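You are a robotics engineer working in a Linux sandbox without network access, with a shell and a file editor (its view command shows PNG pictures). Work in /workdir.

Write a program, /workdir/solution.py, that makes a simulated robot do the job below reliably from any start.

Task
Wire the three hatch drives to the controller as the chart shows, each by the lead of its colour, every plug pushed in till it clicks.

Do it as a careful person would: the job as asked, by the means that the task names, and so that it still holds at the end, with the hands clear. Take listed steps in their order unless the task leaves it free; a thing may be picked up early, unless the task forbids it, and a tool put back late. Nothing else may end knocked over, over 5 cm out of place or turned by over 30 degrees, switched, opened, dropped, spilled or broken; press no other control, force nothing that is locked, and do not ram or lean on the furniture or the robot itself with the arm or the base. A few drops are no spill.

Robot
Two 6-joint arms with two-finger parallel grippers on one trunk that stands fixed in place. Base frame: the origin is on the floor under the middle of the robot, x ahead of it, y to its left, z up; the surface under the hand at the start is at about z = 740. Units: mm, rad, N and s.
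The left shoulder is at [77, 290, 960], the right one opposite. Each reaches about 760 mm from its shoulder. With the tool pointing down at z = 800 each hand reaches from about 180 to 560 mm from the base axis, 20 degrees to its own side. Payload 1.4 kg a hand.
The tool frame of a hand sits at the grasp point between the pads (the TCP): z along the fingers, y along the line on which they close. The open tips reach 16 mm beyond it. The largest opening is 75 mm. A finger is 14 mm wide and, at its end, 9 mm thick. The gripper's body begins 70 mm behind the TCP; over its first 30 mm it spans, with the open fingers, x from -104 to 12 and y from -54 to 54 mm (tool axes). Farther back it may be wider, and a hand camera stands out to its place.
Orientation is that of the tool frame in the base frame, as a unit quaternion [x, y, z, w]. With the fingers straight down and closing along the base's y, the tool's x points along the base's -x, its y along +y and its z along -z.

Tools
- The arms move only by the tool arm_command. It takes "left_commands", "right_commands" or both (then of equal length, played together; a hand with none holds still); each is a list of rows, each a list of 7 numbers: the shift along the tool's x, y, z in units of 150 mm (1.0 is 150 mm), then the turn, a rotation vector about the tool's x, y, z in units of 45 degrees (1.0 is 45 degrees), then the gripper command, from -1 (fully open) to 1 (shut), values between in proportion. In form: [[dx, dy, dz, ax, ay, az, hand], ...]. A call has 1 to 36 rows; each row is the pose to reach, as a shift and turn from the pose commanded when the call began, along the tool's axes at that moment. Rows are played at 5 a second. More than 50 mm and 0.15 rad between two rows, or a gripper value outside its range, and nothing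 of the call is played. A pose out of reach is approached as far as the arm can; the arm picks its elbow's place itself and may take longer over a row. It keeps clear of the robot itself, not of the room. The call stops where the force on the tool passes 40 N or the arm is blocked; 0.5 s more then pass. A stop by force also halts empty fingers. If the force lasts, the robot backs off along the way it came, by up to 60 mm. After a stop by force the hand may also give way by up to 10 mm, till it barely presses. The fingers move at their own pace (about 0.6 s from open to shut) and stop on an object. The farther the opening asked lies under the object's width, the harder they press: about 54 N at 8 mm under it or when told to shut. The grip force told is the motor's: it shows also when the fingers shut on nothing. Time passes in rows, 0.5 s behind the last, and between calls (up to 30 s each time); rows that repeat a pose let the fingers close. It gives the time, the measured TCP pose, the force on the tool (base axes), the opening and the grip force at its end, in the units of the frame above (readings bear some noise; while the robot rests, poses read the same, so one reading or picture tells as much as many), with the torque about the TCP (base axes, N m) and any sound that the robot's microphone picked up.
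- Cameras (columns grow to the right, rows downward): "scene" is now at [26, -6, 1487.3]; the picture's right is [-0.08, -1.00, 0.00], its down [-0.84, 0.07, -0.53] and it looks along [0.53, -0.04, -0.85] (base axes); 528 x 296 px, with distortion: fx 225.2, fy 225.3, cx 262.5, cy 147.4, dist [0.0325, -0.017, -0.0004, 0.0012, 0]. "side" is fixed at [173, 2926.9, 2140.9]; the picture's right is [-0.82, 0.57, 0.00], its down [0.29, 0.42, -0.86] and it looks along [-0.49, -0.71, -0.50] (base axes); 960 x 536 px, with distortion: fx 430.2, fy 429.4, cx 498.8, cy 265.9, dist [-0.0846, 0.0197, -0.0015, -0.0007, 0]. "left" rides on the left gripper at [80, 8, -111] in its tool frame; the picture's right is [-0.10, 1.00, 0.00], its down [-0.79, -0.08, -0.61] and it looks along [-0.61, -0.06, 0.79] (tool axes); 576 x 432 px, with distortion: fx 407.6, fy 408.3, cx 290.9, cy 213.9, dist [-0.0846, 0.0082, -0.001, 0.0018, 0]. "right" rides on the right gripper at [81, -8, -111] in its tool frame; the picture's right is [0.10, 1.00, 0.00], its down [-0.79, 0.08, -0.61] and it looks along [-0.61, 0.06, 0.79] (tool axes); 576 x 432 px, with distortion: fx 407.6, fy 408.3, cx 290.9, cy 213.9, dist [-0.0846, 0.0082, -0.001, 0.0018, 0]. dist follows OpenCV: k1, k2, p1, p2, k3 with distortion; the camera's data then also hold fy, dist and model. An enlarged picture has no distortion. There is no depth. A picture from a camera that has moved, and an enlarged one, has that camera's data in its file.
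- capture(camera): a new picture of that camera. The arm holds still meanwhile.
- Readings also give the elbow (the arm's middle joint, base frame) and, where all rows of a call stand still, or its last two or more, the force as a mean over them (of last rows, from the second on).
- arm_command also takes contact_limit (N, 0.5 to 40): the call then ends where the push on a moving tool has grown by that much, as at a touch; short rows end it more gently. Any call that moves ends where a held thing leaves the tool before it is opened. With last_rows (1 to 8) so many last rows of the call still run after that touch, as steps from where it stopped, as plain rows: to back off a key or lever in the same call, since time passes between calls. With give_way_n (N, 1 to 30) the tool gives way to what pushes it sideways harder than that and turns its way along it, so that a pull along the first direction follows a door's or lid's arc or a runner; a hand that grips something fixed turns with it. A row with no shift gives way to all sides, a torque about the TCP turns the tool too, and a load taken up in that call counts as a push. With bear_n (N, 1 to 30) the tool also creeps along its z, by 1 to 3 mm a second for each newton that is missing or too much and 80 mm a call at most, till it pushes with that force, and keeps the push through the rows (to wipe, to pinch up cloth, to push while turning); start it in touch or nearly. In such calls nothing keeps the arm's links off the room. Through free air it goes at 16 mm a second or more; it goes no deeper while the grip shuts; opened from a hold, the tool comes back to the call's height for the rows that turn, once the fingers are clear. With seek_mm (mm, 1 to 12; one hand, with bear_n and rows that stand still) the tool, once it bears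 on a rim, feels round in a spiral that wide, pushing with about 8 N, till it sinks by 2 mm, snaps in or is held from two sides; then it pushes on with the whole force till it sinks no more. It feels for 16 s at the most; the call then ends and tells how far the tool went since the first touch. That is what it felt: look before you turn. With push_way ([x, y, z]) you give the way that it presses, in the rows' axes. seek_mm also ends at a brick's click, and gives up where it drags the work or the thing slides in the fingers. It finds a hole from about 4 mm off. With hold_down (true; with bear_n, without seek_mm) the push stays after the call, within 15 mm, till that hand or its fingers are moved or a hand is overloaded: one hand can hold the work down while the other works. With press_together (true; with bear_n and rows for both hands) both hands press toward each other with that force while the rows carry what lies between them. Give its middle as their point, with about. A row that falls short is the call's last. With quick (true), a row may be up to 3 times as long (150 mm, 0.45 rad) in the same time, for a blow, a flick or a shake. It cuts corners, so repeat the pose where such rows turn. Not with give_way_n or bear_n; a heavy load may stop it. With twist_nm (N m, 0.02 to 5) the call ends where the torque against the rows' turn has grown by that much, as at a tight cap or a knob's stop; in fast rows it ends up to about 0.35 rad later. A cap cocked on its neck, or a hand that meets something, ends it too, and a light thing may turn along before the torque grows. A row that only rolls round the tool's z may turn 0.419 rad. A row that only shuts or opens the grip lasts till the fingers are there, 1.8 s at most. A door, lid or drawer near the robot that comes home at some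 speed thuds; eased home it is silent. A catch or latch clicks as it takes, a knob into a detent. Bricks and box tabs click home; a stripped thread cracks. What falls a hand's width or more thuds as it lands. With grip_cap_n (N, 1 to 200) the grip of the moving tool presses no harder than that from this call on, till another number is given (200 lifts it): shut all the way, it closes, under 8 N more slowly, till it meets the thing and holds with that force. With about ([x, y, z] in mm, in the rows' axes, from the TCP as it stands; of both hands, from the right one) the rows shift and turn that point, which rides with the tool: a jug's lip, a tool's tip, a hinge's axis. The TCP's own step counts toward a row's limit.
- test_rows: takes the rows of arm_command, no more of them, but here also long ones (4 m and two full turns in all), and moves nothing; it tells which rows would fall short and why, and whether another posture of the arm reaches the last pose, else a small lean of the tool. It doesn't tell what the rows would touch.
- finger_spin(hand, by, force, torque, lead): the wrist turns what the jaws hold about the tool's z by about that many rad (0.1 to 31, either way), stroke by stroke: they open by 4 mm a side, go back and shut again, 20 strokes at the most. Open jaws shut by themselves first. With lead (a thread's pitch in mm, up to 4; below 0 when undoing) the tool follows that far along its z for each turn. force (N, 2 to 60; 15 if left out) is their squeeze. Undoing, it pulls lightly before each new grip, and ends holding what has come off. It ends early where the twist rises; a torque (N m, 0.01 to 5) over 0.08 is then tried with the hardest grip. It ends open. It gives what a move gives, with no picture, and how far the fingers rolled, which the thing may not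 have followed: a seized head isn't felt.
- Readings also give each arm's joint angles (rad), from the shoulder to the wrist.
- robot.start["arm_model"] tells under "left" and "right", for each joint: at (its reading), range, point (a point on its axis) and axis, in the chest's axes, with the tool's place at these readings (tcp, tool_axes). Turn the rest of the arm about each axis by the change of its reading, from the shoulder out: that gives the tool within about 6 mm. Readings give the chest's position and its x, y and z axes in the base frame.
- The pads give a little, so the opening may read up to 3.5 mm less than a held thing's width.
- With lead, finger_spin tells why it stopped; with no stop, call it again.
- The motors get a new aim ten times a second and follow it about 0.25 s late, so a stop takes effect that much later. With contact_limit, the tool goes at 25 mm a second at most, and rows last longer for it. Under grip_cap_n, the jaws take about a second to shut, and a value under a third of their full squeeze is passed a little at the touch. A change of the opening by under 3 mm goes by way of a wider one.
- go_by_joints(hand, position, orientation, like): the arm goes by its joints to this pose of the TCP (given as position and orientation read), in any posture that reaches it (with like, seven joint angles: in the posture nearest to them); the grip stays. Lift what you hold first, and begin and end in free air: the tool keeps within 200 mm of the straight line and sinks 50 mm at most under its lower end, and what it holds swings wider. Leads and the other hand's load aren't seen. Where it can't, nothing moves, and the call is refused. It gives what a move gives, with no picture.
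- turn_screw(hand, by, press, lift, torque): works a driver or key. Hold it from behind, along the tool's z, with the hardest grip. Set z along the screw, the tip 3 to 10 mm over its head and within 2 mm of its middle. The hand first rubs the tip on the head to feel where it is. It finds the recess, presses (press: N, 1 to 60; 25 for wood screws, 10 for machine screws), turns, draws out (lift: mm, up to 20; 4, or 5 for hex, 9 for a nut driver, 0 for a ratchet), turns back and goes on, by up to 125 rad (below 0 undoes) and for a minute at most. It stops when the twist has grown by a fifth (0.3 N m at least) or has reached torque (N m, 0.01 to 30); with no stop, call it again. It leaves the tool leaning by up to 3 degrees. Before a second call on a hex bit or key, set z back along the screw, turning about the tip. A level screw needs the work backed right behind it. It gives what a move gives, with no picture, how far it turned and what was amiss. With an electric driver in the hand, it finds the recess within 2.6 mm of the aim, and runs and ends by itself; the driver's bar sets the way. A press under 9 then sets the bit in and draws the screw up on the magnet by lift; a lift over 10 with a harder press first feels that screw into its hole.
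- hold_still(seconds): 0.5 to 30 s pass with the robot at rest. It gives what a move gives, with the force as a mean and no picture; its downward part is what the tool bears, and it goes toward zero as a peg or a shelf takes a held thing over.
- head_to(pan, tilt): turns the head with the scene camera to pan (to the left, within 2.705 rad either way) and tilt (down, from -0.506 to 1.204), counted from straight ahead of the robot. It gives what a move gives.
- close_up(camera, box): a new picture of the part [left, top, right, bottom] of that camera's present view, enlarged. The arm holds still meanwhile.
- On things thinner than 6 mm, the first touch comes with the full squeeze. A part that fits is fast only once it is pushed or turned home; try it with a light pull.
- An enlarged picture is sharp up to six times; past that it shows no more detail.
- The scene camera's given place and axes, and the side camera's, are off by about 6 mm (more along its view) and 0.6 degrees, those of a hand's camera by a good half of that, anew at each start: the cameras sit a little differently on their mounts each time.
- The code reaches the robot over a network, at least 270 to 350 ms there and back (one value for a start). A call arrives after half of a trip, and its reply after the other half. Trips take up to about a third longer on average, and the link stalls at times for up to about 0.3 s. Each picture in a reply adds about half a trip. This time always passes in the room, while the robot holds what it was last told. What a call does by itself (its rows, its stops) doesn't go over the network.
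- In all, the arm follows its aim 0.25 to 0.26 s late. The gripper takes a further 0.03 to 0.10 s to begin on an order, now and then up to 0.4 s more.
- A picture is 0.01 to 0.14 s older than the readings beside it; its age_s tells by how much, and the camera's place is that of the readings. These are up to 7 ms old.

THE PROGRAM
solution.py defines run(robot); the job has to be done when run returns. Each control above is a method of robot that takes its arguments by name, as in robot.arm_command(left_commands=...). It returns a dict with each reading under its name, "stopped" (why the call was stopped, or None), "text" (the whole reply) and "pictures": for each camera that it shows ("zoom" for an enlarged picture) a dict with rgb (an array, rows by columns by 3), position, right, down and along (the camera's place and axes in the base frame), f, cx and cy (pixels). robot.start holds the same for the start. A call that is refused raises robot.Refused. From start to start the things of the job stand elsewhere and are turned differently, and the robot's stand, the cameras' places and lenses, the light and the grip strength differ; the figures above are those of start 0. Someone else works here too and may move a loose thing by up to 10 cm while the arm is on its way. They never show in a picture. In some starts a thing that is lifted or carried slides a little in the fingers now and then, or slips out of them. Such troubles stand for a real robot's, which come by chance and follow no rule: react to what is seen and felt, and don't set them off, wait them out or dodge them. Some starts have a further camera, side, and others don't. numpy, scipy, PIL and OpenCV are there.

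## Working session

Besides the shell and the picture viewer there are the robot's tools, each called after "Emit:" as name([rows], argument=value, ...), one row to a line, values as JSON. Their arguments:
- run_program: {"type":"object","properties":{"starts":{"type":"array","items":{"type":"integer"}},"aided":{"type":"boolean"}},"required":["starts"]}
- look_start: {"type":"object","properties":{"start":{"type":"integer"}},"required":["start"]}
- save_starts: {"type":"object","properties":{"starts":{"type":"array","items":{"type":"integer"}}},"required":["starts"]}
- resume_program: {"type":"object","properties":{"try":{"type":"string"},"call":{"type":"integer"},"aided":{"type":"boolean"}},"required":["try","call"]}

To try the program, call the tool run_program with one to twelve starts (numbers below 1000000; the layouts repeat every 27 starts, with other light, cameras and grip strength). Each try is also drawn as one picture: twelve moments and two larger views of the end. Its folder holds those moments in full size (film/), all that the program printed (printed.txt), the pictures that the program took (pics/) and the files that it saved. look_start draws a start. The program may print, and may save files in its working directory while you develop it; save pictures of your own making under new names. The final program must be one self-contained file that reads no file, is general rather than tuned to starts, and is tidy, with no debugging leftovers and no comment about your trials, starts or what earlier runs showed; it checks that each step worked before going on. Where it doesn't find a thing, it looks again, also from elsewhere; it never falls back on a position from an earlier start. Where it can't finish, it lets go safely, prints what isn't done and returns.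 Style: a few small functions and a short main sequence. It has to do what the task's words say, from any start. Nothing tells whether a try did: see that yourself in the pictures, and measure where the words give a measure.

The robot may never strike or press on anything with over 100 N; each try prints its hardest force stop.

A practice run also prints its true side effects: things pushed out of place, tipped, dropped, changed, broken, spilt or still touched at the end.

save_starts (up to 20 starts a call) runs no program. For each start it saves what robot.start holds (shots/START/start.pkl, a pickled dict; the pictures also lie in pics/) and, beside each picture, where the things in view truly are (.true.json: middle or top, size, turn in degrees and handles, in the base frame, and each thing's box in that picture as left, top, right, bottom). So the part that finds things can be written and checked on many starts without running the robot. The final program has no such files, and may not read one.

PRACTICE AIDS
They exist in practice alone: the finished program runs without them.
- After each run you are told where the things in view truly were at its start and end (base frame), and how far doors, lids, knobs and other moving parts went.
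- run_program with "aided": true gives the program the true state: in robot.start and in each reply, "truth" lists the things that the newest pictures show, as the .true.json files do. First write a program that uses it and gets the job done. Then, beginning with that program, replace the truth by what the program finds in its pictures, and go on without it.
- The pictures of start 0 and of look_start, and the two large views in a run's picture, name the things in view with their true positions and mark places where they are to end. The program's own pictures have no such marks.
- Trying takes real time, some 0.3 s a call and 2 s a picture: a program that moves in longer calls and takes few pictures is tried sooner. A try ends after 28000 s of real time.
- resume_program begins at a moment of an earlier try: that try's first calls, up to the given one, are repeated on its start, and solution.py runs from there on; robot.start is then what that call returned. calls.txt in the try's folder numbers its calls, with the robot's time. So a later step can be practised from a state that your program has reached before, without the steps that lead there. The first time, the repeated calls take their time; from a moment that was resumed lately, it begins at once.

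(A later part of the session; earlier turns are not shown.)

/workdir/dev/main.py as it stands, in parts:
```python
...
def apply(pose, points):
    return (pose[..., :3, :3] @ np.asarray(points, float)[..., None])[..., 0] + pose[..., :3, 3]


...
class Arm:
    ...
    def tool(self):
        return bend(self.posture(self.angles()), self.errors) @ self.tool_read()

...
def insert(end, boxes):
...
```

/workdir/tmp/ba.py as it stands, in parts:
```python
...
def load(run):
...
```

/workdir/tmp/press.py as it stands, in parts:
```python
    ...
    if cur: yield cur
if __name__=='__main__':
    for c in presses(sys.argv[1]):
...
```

```bash
cd /workdir; sed -n 330,660p dev/main.py
```

```text
    for level in np.geomspace(28, 204, 22):
        contours, links = cv2.findContours((grey > level).astype(np.uint8), cv2.RETR_CCOMP, cv2.CHAIN_APPROX_NONE)
        for hole, link in zip(contours, links[0] if contours else []):
            ring = ring_between(contours[link[3]], hole) if link[3] >= 0 else None
            if ring is not None:
                group = next((group for group in groups if norm(group[0][:2] - ring[:2]) < ring[2] / 2), None)
                groups.append([ring]) if group is None else group.append(ring)
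    rings = [(np.median(group, 0) - [1, 1, 0]) / 3 for group in groups]
    return [ring[:2] for ring in rings if 0.8 < ring[2] / picture.scale(picture.on_level(ring[:2], SOCKET_LEVEL)) / RING_RADIUS < 1.35]


def find_fingertips(pictures, expected):
    """Pixels of the open fingers' tips, which are dark in all pictures."""
    grey = np.max([picture.rgb.min(2) for picture in pictures], 0).astype(np.float32)
    tips = []
    for corner in expected.astype(int) - 30:
        patch = cv2.resize(grey[corner[1]:corner[1] + 60, corner[0]:corner[0] + 60], None, fx=4, fy=4, interpolation=cv2.INTER_CUBIC)
        rows, columns = np.nonzero(patch <= (np.percentile(patch, 5) + np.median(patch)) / 2)
        tips.append(corner + (np.array([columns[rows < rows.min() + 12].mean(), rows.min()]) - 1.5) / 4)
    return np.array(tips)


# The chart

def find_bar(picture, colour):
    """Right end and run of the chart's line of that colour. The hand camera sees the chart upside down."""
    labels, count = ndimage.label(picture.mask(colour))
    for label in np.argsort(-np.bincount(labels.ravel())[1:])[:4] + 1:
        pixels = np.argwhere(labels == label)[:, ::-1].astype(np.float32)
        middle, size, angle = cv2.minAreaRect(pixels)
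        run = turn([0, 0, np.radians(angle)])[:2, np.argmax(size)] * max(size)
        if 50 < max(size) and 6 * min(size) < max(size) < 30 * min(size) and len(pixels) > 0.65 * np.prod(size) and abs(run[1]) < abs(run[0]):
            run *= -np.sign(run[0])
            return middle + run / 2, run
    raise Trouble(f"no {colour} line seen on the chart")


def read_letter(picture, end, run):
    """The letter on the tile at the end of a line, told by how many holes it has."""
    down, right = np.mgrid[-0.24:0.24:96j, -0.06:0.54:120j][..., None]
    patch = sample(picture.channels()[0], end + right * run + down * run[::-1] * [-1, 1]).clip(0, 255).astype(np.uint8)
    light = patch > cv2.threshold(patch, 0, 1, cv2.THRESH_OTSU)[0]
    labels, _ = ndimage.label(light)
    sizes = np.bincount(labels.ravel())
    sizes[np.r_[0, labels[0], labels[-1], labels[:, 0], labels[:, -1]]] = 0
    letter = labels == sizes.argmax()
    holes = (np.bincount(ndimage.label(ndimage.binary_fill_holes(letter) & ~letter)[0].ravel())[1:] > 0.015 * sizes.max()).sum()
    dbg.patch(patch)  #D
    if not 200 < sizes.max() < 2000 or holes > 2:
        raise Trouble("a letter of the chart is not clear")
    return "CAB"[holes]


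def read_chart(arm, controller):
    """Colour and controller socket for drives 1, 2 and 3."""
    for aside, distance, pitch in product((-70, -140, 0, 80), (560, 500), (45, 38)):
        spot = controller + [250, aside, 75]
        if arm.face(spot, distance, [pitch], 0):
            picture = arm.zoom(spot, 480)
            dbg.show(picture, "chart")  #D
            try:
                rows = sorted(((colour, *find_bar(picture, colour)) for colour in COLOURS), key=lambda row: -row[1][1])
                chart = [(colour, read_letter(picture, end, run)) for colour, end, run in rows]
            except Trouble:
                continue
            if len({letter for _, letter in chart}) == 3:
                return chart
    raise Trouble("the chart could not be read")


# The arms. Their errors are 6 joint offsets, 4 sags, 6 joint gains, and the shift and turn of the camera on its mount.

Posture = namedtuple("Posture", "angles pivots spindles tool loads")
USUAL_ERRORS = np.r_[[0] * 6, 0.02, 0.08, 0.4, 0.2, [0] * 12]
ERROR_SPREAD = np.r_[1.5, 2.5, 2.5, 3, 2, 2.5, 0.1, 0.2, 0.6, 0.5, [1] * 6, 2.5, 2.5, 6, 0.3, 0.3, 0.3]
MIDDLE_ANGLES = np.array([0, 0.8, 1.0, 1.1, 1.57, 0])


def bend(posture, errors):
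    """The motion that takes a pose of the hand as read to the true one."""
    sag = np.r_[0, errors[6:10], 0] * (posture.loads - [0, 7, 4.5, 0, 0, 0])
    slips = np.radians(errors[:6] + sag + errors[10:16] * (posture.angles - [0, 0.4, 1.3, 1, 1.57, 0]))
    return chain(posture.pivots, posture.spindles * slips[..., None])[-1]


def mount_error(errors):
    return rigid(errors[16:19], turn(np.radians(errors[19:])))


def true_camera(posture, pose_read, errors):
    return bend(posture, errors) @ pose_read @ mount_error(errors)


class Arm:
    def __init__(self, robot, side):
        self.robot, self.side, self.readings = robot, side, dict(robot.start)
        self.sign = 1 if side == "left" else -1
        model, chest = robot.start["arm_model"][side], np.array(robot.start["chest position"])
        self.at, self.limits, pivots, self.spindles = (np.array(model[key])[JOINTS] for key in ("at", "range", "point", "axis"))
        self.pivots, self.home = pivots + chest, rigid(model["tcp"] + chest, np.array(model["tool_axes"]).T)
        self.camera = robot.start["pictures"][side]
        self.mount = inv(self.tool_read()) @ camera_pose(self.camera)
        self.errors, self.aim, self.opening, self.hold, self.sounds = USUAL_ERRORS, self.tool_read(), 75, None, []

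    def read(self, name):
        return self.readings[f"{self.side}_{name}"]

    def angles(self):
        return self.solve(self.tool_read(), np.array(self.read("joint angles"))[JOINTS])

    def tool_read(self):
        return rigid(self.read("position"), Rotation.from_quat(self.read("orientation")).as_matrix())

    def tool(self):
        return bend(self.posture(self.angles()), self.errors) @ self.tool_read()

    def posture(self, angles):
        links = chain(self.pivots, self.spindles * (angles - self.at)[:, None])
        pivots, spindles, tool = apply(links, self.pivots), apply(links, self.spindles) - links[:, :3, 3], links[-1] @ self.home
        masses = np.array([(pivots[1] + pivots[2]) / 2, (pivots[2] + pivots[3]) / 2, pivots[4], pivots[5], 0.6 * pivots[5] + 0.4 * tool[:3, 3]])
        levers = np.cross(masses - pivots[:, None], [0, 0, -1]) @ spindles[..., None]
        return Posture(angles, pivots, spindles, tool, np.triu(levers[..., 0], -1) @ [0.012, 0.01, 0.004, 0.004, 0.007])

    def solve(self, tool_read, angles=MIDDLE_ANGLES):
        for _ in range(30):
            now = self.posture(angles)
            gap = np.r_[tool_read[:3, 3] - now.tool[:3, 3], 200 * turn_vector(tool_read @ inv(now.tool))]
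            if np.abs(gap).max() < 0.02:
                break
            slopes = np.c_[np.cross(now.spindles, now.tool[:3, 3] - now.pivots), 200 * now.spindles]
            step = np.linalg.solve(slopes @ slopes.T + 25 * np.eye(6), slopes @ gap)
            angles = np.clip(angles + step * min(1, 0.5 / np.abs(step).max()), *self.limits.T)
        return angles

    def angles_for(self, tool):
        """Joint readings at which the tool truly stands at that pose."""
        angles = self.solve(tool)
        for _ in range(3):
            angles = self.solve(inv(bend(self.posture(angles), self.errors)) @ tool, angles)
        return angles

    def reaches(self, tool, margin=0.05):
        posture = self.posture(self.angles_for(tool))
        return norm((bend(posture, self.errors) @ posture.tool - tool)[:3]) < 1 and np.abs(posture.angles[:, None] - self.limits).min() > margin

    def play(self, poses):
        """Command these poses, given as the arm reads them, and tell whether all were played."""
        poses = [pose for pair in zip([self.aim] + poses, poses) for pose in subdivide(*pair)]
        for first in range(0, len(poses), 36):
            steps = inv(self.aim) @ np.array(poses[first:first + 36])
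            rows = [np.r_[step[:3, 3] / 150, turn_vector(step) / (np.pi / 4), 1 - 2 * self.opening / 75].tolist() for step in steps]
            self.readings.update(self.robot.arm_command(**{f"{self.side}_commands": rows}))
            self.sounds += [line for line in self.readings["text"].splitlines() if line.startswith("heard")]
            self.aim = self.tool_read() if self.readings["stopped"] else self.aim @ steps[-1]
            dbg.reply(self)  #D
            if self.readings["stopped"]:
                return False
        return True

    def glide(self, start, end, pace):
        """Poses that turn the joints evenly with the TCP on a line. Each joint is led by as much as it trails."""
        start, end = np.array([start, end]) + FRICTION * np.sign(end - start)
        ends = [self.posture(angles).tool[:3, 3] for angles in (start, end)]
        count = int(max(norm(ends[1] - ends[0]) / pace, np.abs(end - start).sum() / 0.12)) + 2
        poses = [rigid(place, self.posture(angles).tool[:3, :3]) for place, angles in zip(np.linspace(*ends, count), np.linspace(start, end, count))]
        return poses[1:] + poses[-1:]

    def move(self, tool, pace=30):
        return self.play(self.glide(self.angles(), self.angles_for(tool), pace))

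    def approach(self, tool, way, within):
        """Go exactly to a pose. Coming along the same way each time, the joints trail alike, so a miss can be made up."""
        goal = self.angles_for(tool)
        run_up = goal - self.angles_for(rigid(-5 * way) @ tool)
        start = goal - np.sign(run_up) * np.maximum(np.abs(run_up), 0.005)
        for _ in range(4):
            if not self.play(self.glide(self.angles(), start, 12) + self.glide(start, goal, 3.5)):
                return
            dbg.moved(self, tool, within, _)  #D
            if norm(np.cross(apply(self.tool(), FINGERTIP) - apply(tool, FINGERTIP), way)) < within:
                return
            self.aim = self.posture(goal + FRICTION * np.sign(run_up) + 0.7 * (self.angles() - goal)).tool

    def step(self, shift):
        """The joints' present aim, and their turn for a small shift of the tool."""
        tool = self.tool()
        return self.solve(self.aim, self.angles()), self.angles_for(rigid(shift) @ tool) - self.angles_for(tool)

    def advance(self, shift, pace):
        """Go on along the way of the last approach."""
        aimed, step = self.step(shift)
        shares = np.r_[np.linspace(0, 1, int(norm(shift) / pace) + 2)[1:], 1]
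        return self.play([self.posture(aimed + share * step).tool for share in shares])

    def push(self, point, depth):
        """Go on along +x till it clicks. The aim leads so that the soft joints press at the point without tilting the hand."""
        aimed, step = self.step(depth * AHEAD)
        posture = self.posture(aimed)
        give = np.cross(posture.spindles, point - posture.pivots)[:, 0] / STIFFNESS
        for forces in (range(2, 17, 2), (19, 22, 25)):
            finished = self.play([self.posture(aimed + min(1, force / 10) * step + force * give).tool for force in forces])
            dbg.say(" pressed", self.held() - point, self.sounds, self.read("force"))  #D
            if self.clicked() or not finished:
                break
        if finished:
            self.play([self.posture(aimed + step + force * give).tool for force in (10, 4, 0)])

    def clicked(self):
        return any("snap" in sound or "click" in sound for sound in self.sounds)

    def rise(self):
        if self.tool()[2, 3] < TRAVEL_LEVEL - 10:
            self.move(overhead(self.tool()), pace=15)

    def travel(self, tool):
        """Go up, across above the boxes, and down."""
        self.rise()
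        self.move(overhead(tool))
        if tool[2, 3] < TRAVEL_LEVEL:
            self.move(tool, pace=15)

    def open_to(self, opening):
        self.opening, self.hold = opening, None
        self.play([self.aim])

    def held(self):
        """Where the plug in the fingers is."""
        return apply(self.tool(), self.hold[:3, 3])

    def park(self):
        place = hand([280, self.sign * 330, 980])
        if norm(self.tool()[:3, 3] - place[:3, 3]) > 40:
            self.travel(place)

    def face(self, point, distance=280, pitches=(0, -10, 10, 20, 30), yaw=None):
        """Bring a point into the camera's view, clear of the fingers, if the arm can."""
        if yaw is None:
            yaw = np.degrees(np.arctan2(*(point - self.pivots[0])[1::-1])) / 2
        for pitch in pitches:
            tool = hand(point, yaw, pitch) @ rigid(-self.mount[:3, 3] - distance * CLEAR_RAY)
            if tool[0, 3] > 200 and self.reaches(tool):
                self.travel(tool)
                return True
        return False

    def look(self):
        return Picture(self.robot.capture(camera=self.side)["pictures"][self.side], self)

    def zoom(self, point, width):
        """An enlarged picture that spans that many mm round a point."""
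        local = apply(inv(self.tool() @ self.mount @ mount_error(self.errors)), point)
        flat, camera, size = local[:2] / local[2], self.camera, np.array(self.camera["rgb"].shape[1::-1])
        pixel = [camera["cx"], camera["cy"]] + camera["f"] * flat * (1 + camera["dist"][0] * flat @ flat)
        half = size / 2 * np.clip(width * camera["f"] / local[2] / size[0], 1 / 6, 1)
        pixel = np.clip(pixel, half, size - half)
        reply = self.robot.close_up(camera=self.side, box=np.r_[pixel - half, pixel + half].astype(int).tolist())
        return Picture(reply["pictures"]["zoom"], self)


class Survey:
    """Rings and plugs seen from many poses. That each must stand in one place tells the arm's errors."""

    OPEN_TIPS = np.array([[6.2, -39.4, 15.6], [6.2, 39.4, 15.6]])

    def __init__(self, arm):
        self.arm, self.pictures, self.sightings, self.kinds, self.places = arm, [], [], [], np.zeros((0, 3))

    def look_from(self, x, y, z, yaw, pitch):
        self.arm.travel(hand([x, self.arm.sign * y, z], self.arm.sign * yaw, pitch))
        picture = self.arm.look()
        self.pictures.append(picture)
        for pixel in find_rings(picture):
            self.note(picture, "ring", picture.on_level(pixel, SOCKET_LEVEL))
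        for colour in COLOURS:
            for plug in find_plugs(picture, colour, 0.55):
                self.note(picture, colour, np.r_[plug[:2, 3], PLUG_LEVEL])
        if self.sightings:
            self.calibrate()

    def note(self, picture, kind, place):
        same = [mark for mark, known in enumerate(self.places) if self.kinds[mark] == kind and norm((known - place) * [0.6, 1, 1]) < 30]
        if not same:
            self.kinds.append(kind)
            self.places = np.r_[self.places, [place]]
        self.sightings.append((picture, (same + [len(self.kinds) - 1])[0], picture.project(place)))

    def calibrate(self):
        arm, (pictures, marks, pixels), lens = self.arm, zip(*self.sightings), self.pictures[0].lens
        postures = Posture(*map(np.array, zip(*(picture.posture for picture in pictures))))
        poses_read, middle = np.array([picture.pose_read for picture in pictures]), arm.posture(MIDDLE_ANGLES)
        tips = apply(inv(arm.mount), self.OPEN_TIPS) @ lens.T
        pixels = np.r_[pixels, find_fingertips(self.pictures, tips[:, :2] / tips[:, 2:])]

        def misfit(x):
            errors, places = x[:22], np.c_[x[22:].reshape(-1, 2), self.places[:, 2]]
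            seen = apply(inv(true_camera(postures, poses_read, errors)), places[list(marks)])
            seen = np.r_[seen, apply(inv(arm.mount @ mount_error(errors)), self.OPEN_TIPS)] @ lens.T
            drift = (bend(middle, errors) @ middle.tool - middle.tool)[:3, 3]
            return (seen[:, :2] / seen[:, 2:] - pixels).ravel() / 1.2, np.r_[(errors - USUAL_ERRORS) / ERROR_SPREAD, drift / 3]
        x = minimise(misfit, np.r_[arm.errors, self.places[:, :2].ravel()], 4)
        arm.errors, self.places[:, :2] = x[:22], x[22:].reshape(-1, 2)
        self.fit = np.median(np.abs(misfit(x)[0])), misfit(x)[0][-4:]  #D

    def found(self, kind):
        """Places of that kind, from the arm's own side inward."""
        return sorted((place for known, place in zip(self.kinds, self.places) if known == kind), key=lambda place: -self.arm.sign * place[1])

    def sockets(self):
        """Three evenly spaced rings in a row, from left to right, or none."""
        rows = [np.array(row[::self.arm.sign]) for row in combinations(self.found("ring"), 3)]
        rows = [row for row in rows if np.ptp(row[:, 0]) < 15 and abs(row[:, 1] @ [1, -2, 1]) < 12 and row[0, 1] - row[1, 1] > 45]
        return next((list(row) for row in rows if row[0, 0] < min(row[0, 0] for row in rows) + 50), [])

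    def spots(self):
        """Places on the table before the sockets, from which all of it on this side is seen."""
        first, _, last = self.sockets()
        return [np.array([first[0] - back, y, PLUG_LEVEL]) for back in (70, 190) for y in np.linspace(first[1] + 90, last[1] - 100, 4)]


def survey(arm):
    seen = Survey(arm)
    for view in SURVEY:
        seen.look_from(*view)
    for view in MORE_SURVEY:
        if not seen.sockets():
            seen.look_from(*view)
    dbg.say(arm.side, "sockets", np.array(seen.sockets()).ravel(), "fit", *seen.fit, len(seen.pictures), len(seen.sightings), "mount", arm.errors[16:])  #D
    if not seen.sockets():
        raise Trouble(f"the sockets on the {arm.side} were not found")
    arm.park()
    return seen
```

```bash
cd /workdir; sed -n 660,1000p dev/main.py
```

```text
    return seen


# The job

@dataclass(eq=False)
class End:
    """One end of a lead, and the socket that it belongs in."""
    colour: str
    name: str
    arm: Arm
    socket: np.ndarray
    lies: np.ndarray  # where the plug was last known to be
    spots: list  # where else to look for it
    room: np.ndarray = None  # table map of the distance to the other leads
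    seated: bool = False

    def facing(self, x, y=0.0, z=0.0, tilt=0.0):
        return frame(self.socket, pitch=tilt) @ rigid([x, y, z])

    def room_at(self, points):
        return sample(self.room, np.atleast_2d(points)[:, :2] - TABLE_MAP[:2, 2]).min()


def plan(left, right):
    """The six ends, from the middle outward, so that the leads already plugged in run away from the next socket."""
    right.park()
    drives, controller = survey(left), survey(right)
    if drives.sockets()[-1][1] < controller.sockets()[0][1] + 30:
        raise Trouble("the drives could not be told from the controller")
    chart = read_chart(right, controller.sockets()[1])
    dbg.say("chart", chart)  #D
    ends = []
    for number, (colour, letter) in enumerate(chart):
        for seen, index, name in ((drives, number, f"drive {number + 1}"), (controller, "ABC".index(letter), f"controller {letter}")):
            socket = seen.sockets()[index]
            lies = next((place for place in seen.found(colour) if place[0] < socket[0] - 12), socket * [1, 1, 0] + [-120, 0, PLUG_LEVEL])
            ends.append(End(colour, name, seen.arm, socket, lies, seen.spots()))
    middle = (drives.sockets()[-1][1] + controller.sockets()[0][1]) / 2
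    return sorted(ends, key=lambda end: abs(end.socket[1] - middle))


def obstacles(ends):
    """Lower and upper corners of the boxes and of the plugs that stick out of them."""
    boxes = [end.socket + [[0, -47, -50], [120, 47, BOX_TOP - SOCKET_LEVEL]] for end in ends]
    return np.array(boxes + [end.socket + [[-55, -8, -15], [0, 8, 8]] for end in ends if end.seated])


def sight(end, spot):
    """Look at a spot. If the plug is in view, note what lies round it and give what follow_lead gives."""
    arm = end.arm
    arm.opening = 75
    if arm.face(spot):
        picture = arm.look()
        dbg.show(picture, "find " + end.name)  #D
        for plug in find_plugs(picture, end.colour, 0.4):
            if plug[0, 3] < end.socket[0] - 10 and arm.sign * plug[1, 3] > -80:
                end.lies, end.room = plug[:3, 3], depth_inside(~picture.table_map(picture.leads(end.colour)))
                dbg.say(" found", plug[:3, 3], heading(plug), dbg.truth(end))  #D
                return follow_lead(picture, end.colour, plug)
    return None


def locate(end):
    """Look for the plug where it was last, then all over this arm's side of the table."""
    for spot in [end.lies] + sorted(end.spots, key=lambda spot: norm(spot - end.lies)):
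        lead = sight(end, spot)
        if lead:
            return lead if norm(end.lies - spot) < 90 else sight(end, end.lies) or lead
    return None


def can_grip(end, plug, grip, boxes, gap, room=1, margin=0.05):
    """Whether the hand gets there, that far from the boxes and with the fingertips that far from other leads."""
    tool = plug @ grip.pose
    if end.room_at(apply(tool, FINGERTIP + [*product((0, -8), (-15, -10, 0, 10, 15), [0])])) < room:
        return False
    if any(clearance(raised(tool, height), grip.opening, boxes) < gap for height in (0, 25, 50, 75)):
        return False
    return end.arm.reaches(tool, margin) and end.arm.reaches(overhead(tool), margin)


def plugging_grip(end, plug, boxes):
    """A grip from behind that serves for plugging in, if the plug lies well for one."""
    grips = (PLUGGING._replace(pitch=pitch, skew=skew) for pitch in (40, 44) for skew in sorted(range(-20, 21, 4), key=abs))
    return next((grip for grip in grips if can_grip(end, plug, grip, boxes, 5)), None)


def close_on(arm, plug, grip):
    """Lower the open fingers and shut them. Tells how thick the thing between them is."""
    target, arm.opening = plug @ grip.pose, grip.opening
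    arm.approach(raised(target, 17), DOWN, within=2)
    arm.advance((arm.tool() - target)[2, 3] * DOWN, pace=5)
    dbg.say(" down", (arm.tool() - target)[:3, 3])  #D
    if norm((arm.tool() - target)[:3, 3]) > 8:
        raise Trouble("the fingers did not get down to the table")
    arm.open_to(0)
    dbg.say(" width", arm.read("grip_width"))  #D
    return arm.read("grip_width")


def take_lead(end, lead, boxes, misses):
    """Take a plug that lies badly, or its lead, from above. After a miss a place farther back is preferred."""
    arm = end.arm
    spots = [(0, 7, -2)] + [(back, back, -7) for back in lead if back >= 50]
    ways = list(product((15, 0, 30, -15), (0, 10, -10, 20, -20, 30, -30), (0, 8, -8, 15, -15)))
    options = [(lead[spot], Grip(back, height, *way)) for spot, back, height in spots for way in ways]
    options.sort(key=lambda option: abs(option[1].back - 35 * misses) / 4 + abs(option[1].skew) + 1.5 * abs(option[1].roll))
    for (gap, room), (plug, grip) in product(((6, 5), (3, 1), (3, 0), (-3, 0)), options):
        if can_grip(end, plug, grip, boxes, gap, room):
            dbg.say(" take", tuple(grip), gap, room, (plug @ grip.pose)[:3, 3])  #D
            arm.opening = grip.opening
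            arm.travel(raised(plug @ grip.pose, 30))
            if close_on(arm, plug, grip) < 2:
                raise Trouble("the fingers missed the lead")
            dbg.snap(arm, "took")  #D
            arm.hold = grip.hold
            return arm.rise()
    raise Trouble("the plug lies out of reach")


def pick(end, plug, grip, boxes):
    """Bring the open fingers over the plug, measure it from there, and take it."""
    arm = end.arm
    for _ in range(3):
        above = raised(plug @ grip.pose, 30)
        if norm((above - arm.tool())[:3] * [40, 40, 40, 1]) < 14:
            break
        arm.opening = grip.opening
        arm.travel(above)
        dbg.store(plug=plug, colour=end.colour, kind="hover", arm=arm)  #D
        plug, share = fit_lying_plug(arm.zoom(plug[:3, 3], 75), end.colour, plug)
        dbg.keep(f"hover {end.name}"); dbg.say(" hover", tuple(grip)[2:], plug[:3, 3], heading(plug), "tilt", np.degrees(plug[2, :2]), f"{share:.2f}", dbg.truth(end))  #D
        if share < 0.4:
            raise Trouble("the plug was not where it had been seen")
        if not can_grip(end, plug, grip, boxes, 1, 0, 0.02):
            grip = plugging_grip(end, plug, boxes)
        if grip is None:
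            raise Trouble("the plug lies badly")
    if not 11 < close_on(arm, plug, grip) < 19:
        raise Trouble("the fingers did not close on the plug alone")
    arm.hold = grip.hold
    arm.rise()


def check_hold(end, boxes):
    """The plug must sit firmly in the fingers, and so that they stay clear of the box when it is home."""
    arm = end.arm
    if arm.read("grip_width") < 11:
        raise Trouble("the plug slipped out of the fingers")
    along, _, height = apply(inv(arm.hold), FINGERTIP)
    home = end.facing(-BODY[0]) @ inv(arm.hold)
    firm = arm.read("grip_width") < 15.2 and along > -18 and height < 2
    if not (firm and clearance(home, 2 * BODY[1], boxes) > -1 and arm.reaches(home, 0.01)):
        raise Trouble("the plug needs a new grip")


def measure_hold(end, boxes):
    """See how the plug sits in the fingers now: first its place, then its tilt."""
    arm, tool = end.arm, end.arm.tool()
    picture = arm.zoom(arm.held(), 60)
    dbg.store(plug=tool @ arm.hold, colour=end.colour, kind="hold", arm=arm, after=True)  #D
    plug, _ = fit_plug(picture, end.colour, tool @ arm.hold, [4, 0.5, 4, 0.7, 0.7, 0.7], 5)
    plug, share = fit_plug(picture, end.colour, plug, [2, 0.3, 2, 0.5, 4, 0.5], 2)
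    dbg.keep(f"hold {end.name}", 1); dbg.say(" hold tip", apply(inv(inv(tool) @ plug), FINGERTIP), "pitch", np.degrees(np.arcsin((inv(tool) @ plug)[2, 0])), f"{share:.2f}", "tilt", np.degrees(plug[2, 0]))  #D
    if share < 0.15:
        raise Trouble("the plug is not seen in the fingers")
    arm.hold = inv(tool) @ plug
    check_hold(end, boxes)


def measure_socket(end, spread, reach):
    """See where the socket is now. Tells how much of its ring was in view."""
    arm = end.arm
    picture = arm.zoom(end.socket, 65)
    dbg.store(socket=end.socket, colour=end.colour, kind="ring", arm=arm, after=True)  #D
    socket, share = fit_ring(picture, end.socket, spread, reach)
    dbg.keep(f"ring {end.name}"); dbg.say(" ring", socket, f"{share:.2f} rel", arm.held() - socket, dbg.truth(end, True))  #D
    if share > 0.25:
        end.socket = socket
    return share


def line_up(end, boxes, tilt):
    """Bring the pin just before the socket. From a little below, the ring shows between the fingers."""
    arm = end.arm
    for _ in range(3):
        arm.approach(end.facing(-47, 0, -5, tilt) @ inv(arm.hold), AHEAD, within=2.5)
        measure_hold(end, boxes)
        measure_socket(end, [0.7, 2, 2], 3)
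        if norm(arm.held() - end.facing(-47, 0, -5, tilt)[:3, 3]) < 5:
            break
    arm.approach(end.facing(-31, tilt=tilt) @ inv(arm.hold), AHEAD, within=1.3)


def press_home(end):
    """Slide the pin in and push. Tells whether the plug clicked."""
    arm = end.arm
    arm.sounds.clear()
    dbg.say(" before", arm.held() - end.socket, dbg.peek(end))  #D
    arm.advance((end.socket[0] - 22 - arm.held()[0]) * AHEAD, pace=2.5)
    dbg.say(" slid", arm.held() - end.socket, dbg.peek(end))  #D
    arm.push(end.socket, depth=8.5)
    return arm.clicked()


def insert(end, boxes):
    arm = end.arm
    check_hold(end, boxes)
    for aside in (-22, 22, -38):
        arm.travel(end.facing(-55, arm.sign * aside, 60) @ inv(arm.hold))
        measure_hold(end, boxes)
        if measure_socket(end, [5, 5, 4], 8) > 0.6:
            break
    for tilt in (0, 3, 1.5):
        line_up(end, boxes, tilt)
        if press_home(end):
            end.seated = True
            return
    raise Trouble("the plug did not click")


def resting_place(end, boxes):
    """A free spot before the plug's own socket at which it can be gripped well."""
    arm = end.arm
    shifts = sorted(product(range(-50, 21, 10), range(-120, 21, 20)), key=norm)
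    plugs = [frame([end.socket[0] - 95 + x, end.socket[1] + arm.sign * (y - 20), PLUG_LEVEL], arm.sign * yaw) for x, y in shifts for yaw in (50, 30)]
    for wanted, plug in product((30, 18, -1), plugs):
        tool = plug @ inv(arm.hold)
        if end.room_at(plug[:3, 3]) > wanted and clearance(tool, 30, boxes) > 8 and arm.reaches(tool):
            if can_grip(end, plug, PLUGGING, boxes, 12, 0, 0.15):
                return plug
    return plugs[0]


def let_go(end, boxes):
    """Release the plug, on the table unless it is in its socket, and take the hand away."""
    arm = end.arm
    if not end.seated and arm.hold is not None and arm.read("grip_width") > 2:
        if arm.tool()[2, 3] < BOX_TOP:
            arm.move(rigid(-25 * AHEAD) @ arm.tool(), pace=8)
        plug = resting_place(end, boxes)
        dbg.say(" put down", plug[:3, 3], heading(plug))  #D
        arm.travel(raised(plug, 15) @ inv(arm.hold))
        arm.move(raised(plug, 2) @ inv(arm.hold), pace=4)
        end.lies = plug[:3, 3]
    arm.open_to(max(arm.opening, 28))
    arm.rise()


def connect(end, ends):
    boxes, misses = obstacles(ends), 0
    for _ in range(7):
        dbg.say(end.colour, end.name, "try", _, "t", end.arm.readings["time_s"])  #D
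        lead = locate(end)
        if lead is None:
            dbg.say("TROUBLE not found")  #D
            return print(f"{end.colour} plug for {end.name}: not found")
        try:
            grip = plugging_grip(end, lead[0], boxes) if misses < 2 else None
            if grip:
                pick(end, lead[0], grip, boxes)
                insert(end, boxes)
            else:
                take_lead(end, lead, boxes, misses)
        except Trouble as trouble:
            print(f"{end.colour} plug for {end.name}: {trouble}")
            dbg.say("TROUBLE", trouble)  #D
        misses = misses + 1 if end.arm.hold is None else 0
        let_go(end, boxes)
        if end.seated:
            return


def still_seated(end):
    place = end.facing(-BODY[0])
    if not end.arm.face(place[:3, 3], 260, (20, 10, 30, 0)):
        return True
    plug, share = fit_plug(end.arm.zoom(place[:3, 3], 90), end.colour, place, [5, 5, 2, 2, 2, 2], 6)
    dbg.keep(f"check {end.name}"); dbg.say("check", end.name, plug[:3, 3] - end.socket, f"{share:.2f}", dbg.truth(end, True))  #D
    return share > 0.3


def in_turn(ends, arms):
    """The ends one by one, each with the other arm out of the way."""
    for end in ends:
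        next(arm for arm in arms if arm is not end.arm).park()
        yield end


def wire(ends, arms):
    for _ in range(3):
        for end in in_turn([end for end in ends if not end.seated], arms):
            connect(end, ends)
        for end in in_turn(sorted((end for end in ends if end.seated), key=lambda end: end.socket[1]), arms):
            end.seated = still_seated(end)
        if all(end.seated for end in ends):
            return


@dbg.wrap  #D
def run(robot):
    arms, ends = (Arm(robot, "left"), Arm(robot, "right")), []
    try:
        ends = plan(*arms)
        wire(ends, arms)
    except (Trouble, robot.Refused) as trouble:
        print(f"Stopped: {trouble}")
    for arm in arms:
        arm.park()
    missing = [f"{end.colour} lead to {end.name}" for end in ends if not end.seated] if ends else ["all three leads"]
    print("Not done: " + ", ".join(missing) if missing else "All six plugs clicked home.")
```

```bash
cd /workdir; cat tmp/body.py; cat solution.py | head -80; cat tmp/feas3.py; ls runs | tail -30
```

```text
import sys,pickle,re; sys.path.insert(0,'dev')
from main import *
st,out=pickle.load(open('runs/025_start4/tests.pkl','rb'))
class R: start=st
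A={s:Arm(R,s) for s in('left','right')}; D=[]; free=[]
for side,y,z,yaw,pitch,poses,text in out:
    a=A[side]; m=re.search(r'fall short: row ([\d, ]+) \(row (\d+): (.*?);',text)
    rows=[int(v) for v in m[1].split(',')] if m else []
    if m and 'body' in m[3] and rows[0]>1:
        p=a.posture(a.solve(poses[rows[0]-2]))
        if norm(p.tool-poses[rows[0]-2])<1: D.append((a.sign,y*a.sign,z,yaw*a.sign,pitch,p,poses[rows[0]-2][0,3]))
    for k,q in enumerate(poses):
        if k+1 not in rows and k%3==0:
            p=a.posture(a.solve(q))
            if norm(p.tool-q)<1: free.append((a.sign,p))
print(len(D),len(free)); pickle.dump((D,free),open('tmp/body.pkl','wb'))
for sg,y,z,yaw,pitch,p,x in sorted(D,key=lambda d:d[5].pivots[4][1]*d[0])[::3]:
    f=lambda v:(v*[1,sg,1]).round().astype(int)
    print(int(x),int(y),z,int(yaw),pitch,'elbow',f(p.pivots[2]),'w1',f(p.pivots[3]),'w2',f(p.pivots[4]),'w3',f(p.pivots[5]),'cam',f(apply(p.tool,[80,0,-111])),p.angles.round(1))
import sys,pickle; sys.path.insert(0,'/workdir/dev')
from main import Arm,hand,inv,np,turn_vector,subdivide
def run(robot):
    A=[Arm(robot,'left'),Arm(robot,'right')]
    for a in A: a.park()
    rng=np.random.default_rng(1); out=[]
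    for k in range(420):
        a=A[k%2]; y=a.sign*rng.uniform(-150,380); z=rng.choice([757,790,855]); yaw=a.sign*rng.uniform(-80,120); pitch=rng.choice([40,40,15,0,-15,30])
        x0=480
        poses=[hand([x,y,z],yaw,pitch) for x in range(x0,130,-10)]
        steps=inv(a.aim)@np.array(poses)
        rows=[np.r_[s[:3,3]/150,turn_vector(s)/(np.pi/4),-1].tolist() for s in steps]
        try: r=robot.test_rows(**{a.side+'_commands':rows})
        except robot.Refused as e: print(k,e); continue
        out.append((a.side,y,z,yaw,pitch,poses,r['text']))
        if k<4: print(r['text'][:900])
    pickle.dump((dict(robot.start,pictures={s:robot.start['pictures'][s] for s in('left','right')}),out),open('tests.pkl','wb'))
import sys,pickle,glob,time; sys.path.insert(0,'dev'); sys.path.insert(0,'tmp')
from main import *
import main
from t5 import L,R,P
log=pickle.load(open('runs/019_start0/log.pkl','rb')); rob=R(); rob.start=log[0][2]
A={s:Arm(rob,s) for s in('left','right')}
class Got(Exception): pass
def say(*a):
    if a[0]==' take': raise Got(a[1:4])
dbg.say=say
for s in range(27):
    f,y0=L[s]; ends=[]; out=[]
    for side,ys in(('left',(380,235,90)),('right',(-164,-230,-100))):
        A[side].errors=P[s]['errors'][side]
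        for c,y in zip(COLOURS,ys): ends.append(End(c,side,A[side],np.array([f-1.5,y0+y,782.]),np.array(P[s]['plugs'][c,side][:3]),[],np.full((1300,580),99.)))
    ends.sort(key=lambda e:abs(e.socket[1]-y0+5))
    for e in ends:
        boxes=obstacles(ends)
        p=frame([*e.lies[:2],747.5],np.nan_to_num(P[s]['plugs'][e.colour,e.name][3],nan=90.*e.arm.sign)); t=time.time()
        g=plugging_grip(e,p,boxes)
        if g: txt='.' if g==PLUGGING else str(g[2:4]); e.arm.hold=g.hold
        else:
            try: take_lead(e,{b:p for b in [0,*range(30,121,10)]},boxes,0)
            except Got as q: txt=str(q.args[0]).replace(' ',''); e.arm.hold=Grip(*q.args[0][0]).hold
            except Trouble: txt='NONE'; e.arm.hold=PLUGGING.hold
        r=resting_place(e,boxes); q=(round(r[0,3]-e.socket[0]),round(e.arm.sign*(r[1,3]-e.socket[1])),round(abs(heading(r))))
        if q!=(-95,-20,50): txt+='->%d,%d,%d'%q
        e.arm.hold=PLUGGING.hold; ok=[e.arm.reaches(e.facing(*q)@inv(e.arm.hold),0.01) for q in((-15,0,0),(-52,0,-5),(-55,-22*e.arm.sign,60),(-15,0,0,3))]
        out.append(f'{e.colour[0]}{e.name[0]} {txt}'+('' if all(ok) else str(ok))+(' %.1fs'%(time.time()-t) if time.time()-t>1.5 else '')); e.seated=True
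    print(s,' | '.join(out))
020_start4
020_start6
020_start8
021_start0
021_start1
021_start10
021_start12
021_start14
021_start18
021_start19
021_start21
021_start23
021_start4
021_start6
021_start8
022_start8
023_start8
024_start0
024_start1
024_start11
024_start14
024_start16
024_start18
024_start22
024_start23
024_start25
024_start4
024_start7
024_start8
025_start4
```

```bash
cd /workdir; cat > tmp/body2.py <<'E'
import sys,pickle; sys.path.insert(0,'dev')
from main import *
import main; sys.modules['__main__'].Posture=Posture
D,free=pickle.load(open('tmp/body.pkl','rb'))
print(len(D),len(free))
def feats(sg,p):
    m=np.array([1,sg,1])
    return dict(cam=apply(p.tool,[80,0,-111])*m,hous=apply(p.tool,[-100,0,-85])*m,tcp=p.tool[:3,3]*m,w1=p.pivots[3]*m,w2=p.pivots[4]*m,w3=p.pivots[5]*m,el=p.pivots[2]*m,q=p.angles)
FD=[feats(d[0],d[5]) for d in D]; FF=[feats(*f) for f in free]
def img(key,i,j,r):
    im=np.full((500,500,3),255,np.uint8)
    for F,c in((FF,(200,200,200)),(FD,(0,0,255))):
        for f in F:
            u=(f[key][i]-r[0])/(r[1]-r[0])*500; v=500-(f[key][j]-r[2])/(r[3]-r[2])*500
            cv2.circle(im,(int(u),int(v)),2,c,-1)
    cv2.putText(im,f'{key} {i}{j} {r}',(3,14),0,.45,(0,0,0),1)
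    for k in range(1,5): cv2.line(im,(k*100,20),(k*100,500),(255,200,150)); cv2.line(im,(0,k*100),(500,k*100),(255,200,150))
    return im
rows=[[img(k,0,2,(-50,450,700,1200)) for k in('cam','hous','w1','w2')],[img(k,0,1,(-50,450,-100,400)) for k in('cam','hous','w1','w2')]]
cv2.imwrite('tmp/body.png',np.vstack([np.hstack(r) for r in rows]))
E
python3 tmp/body2.py
```

```text
250 2850
```

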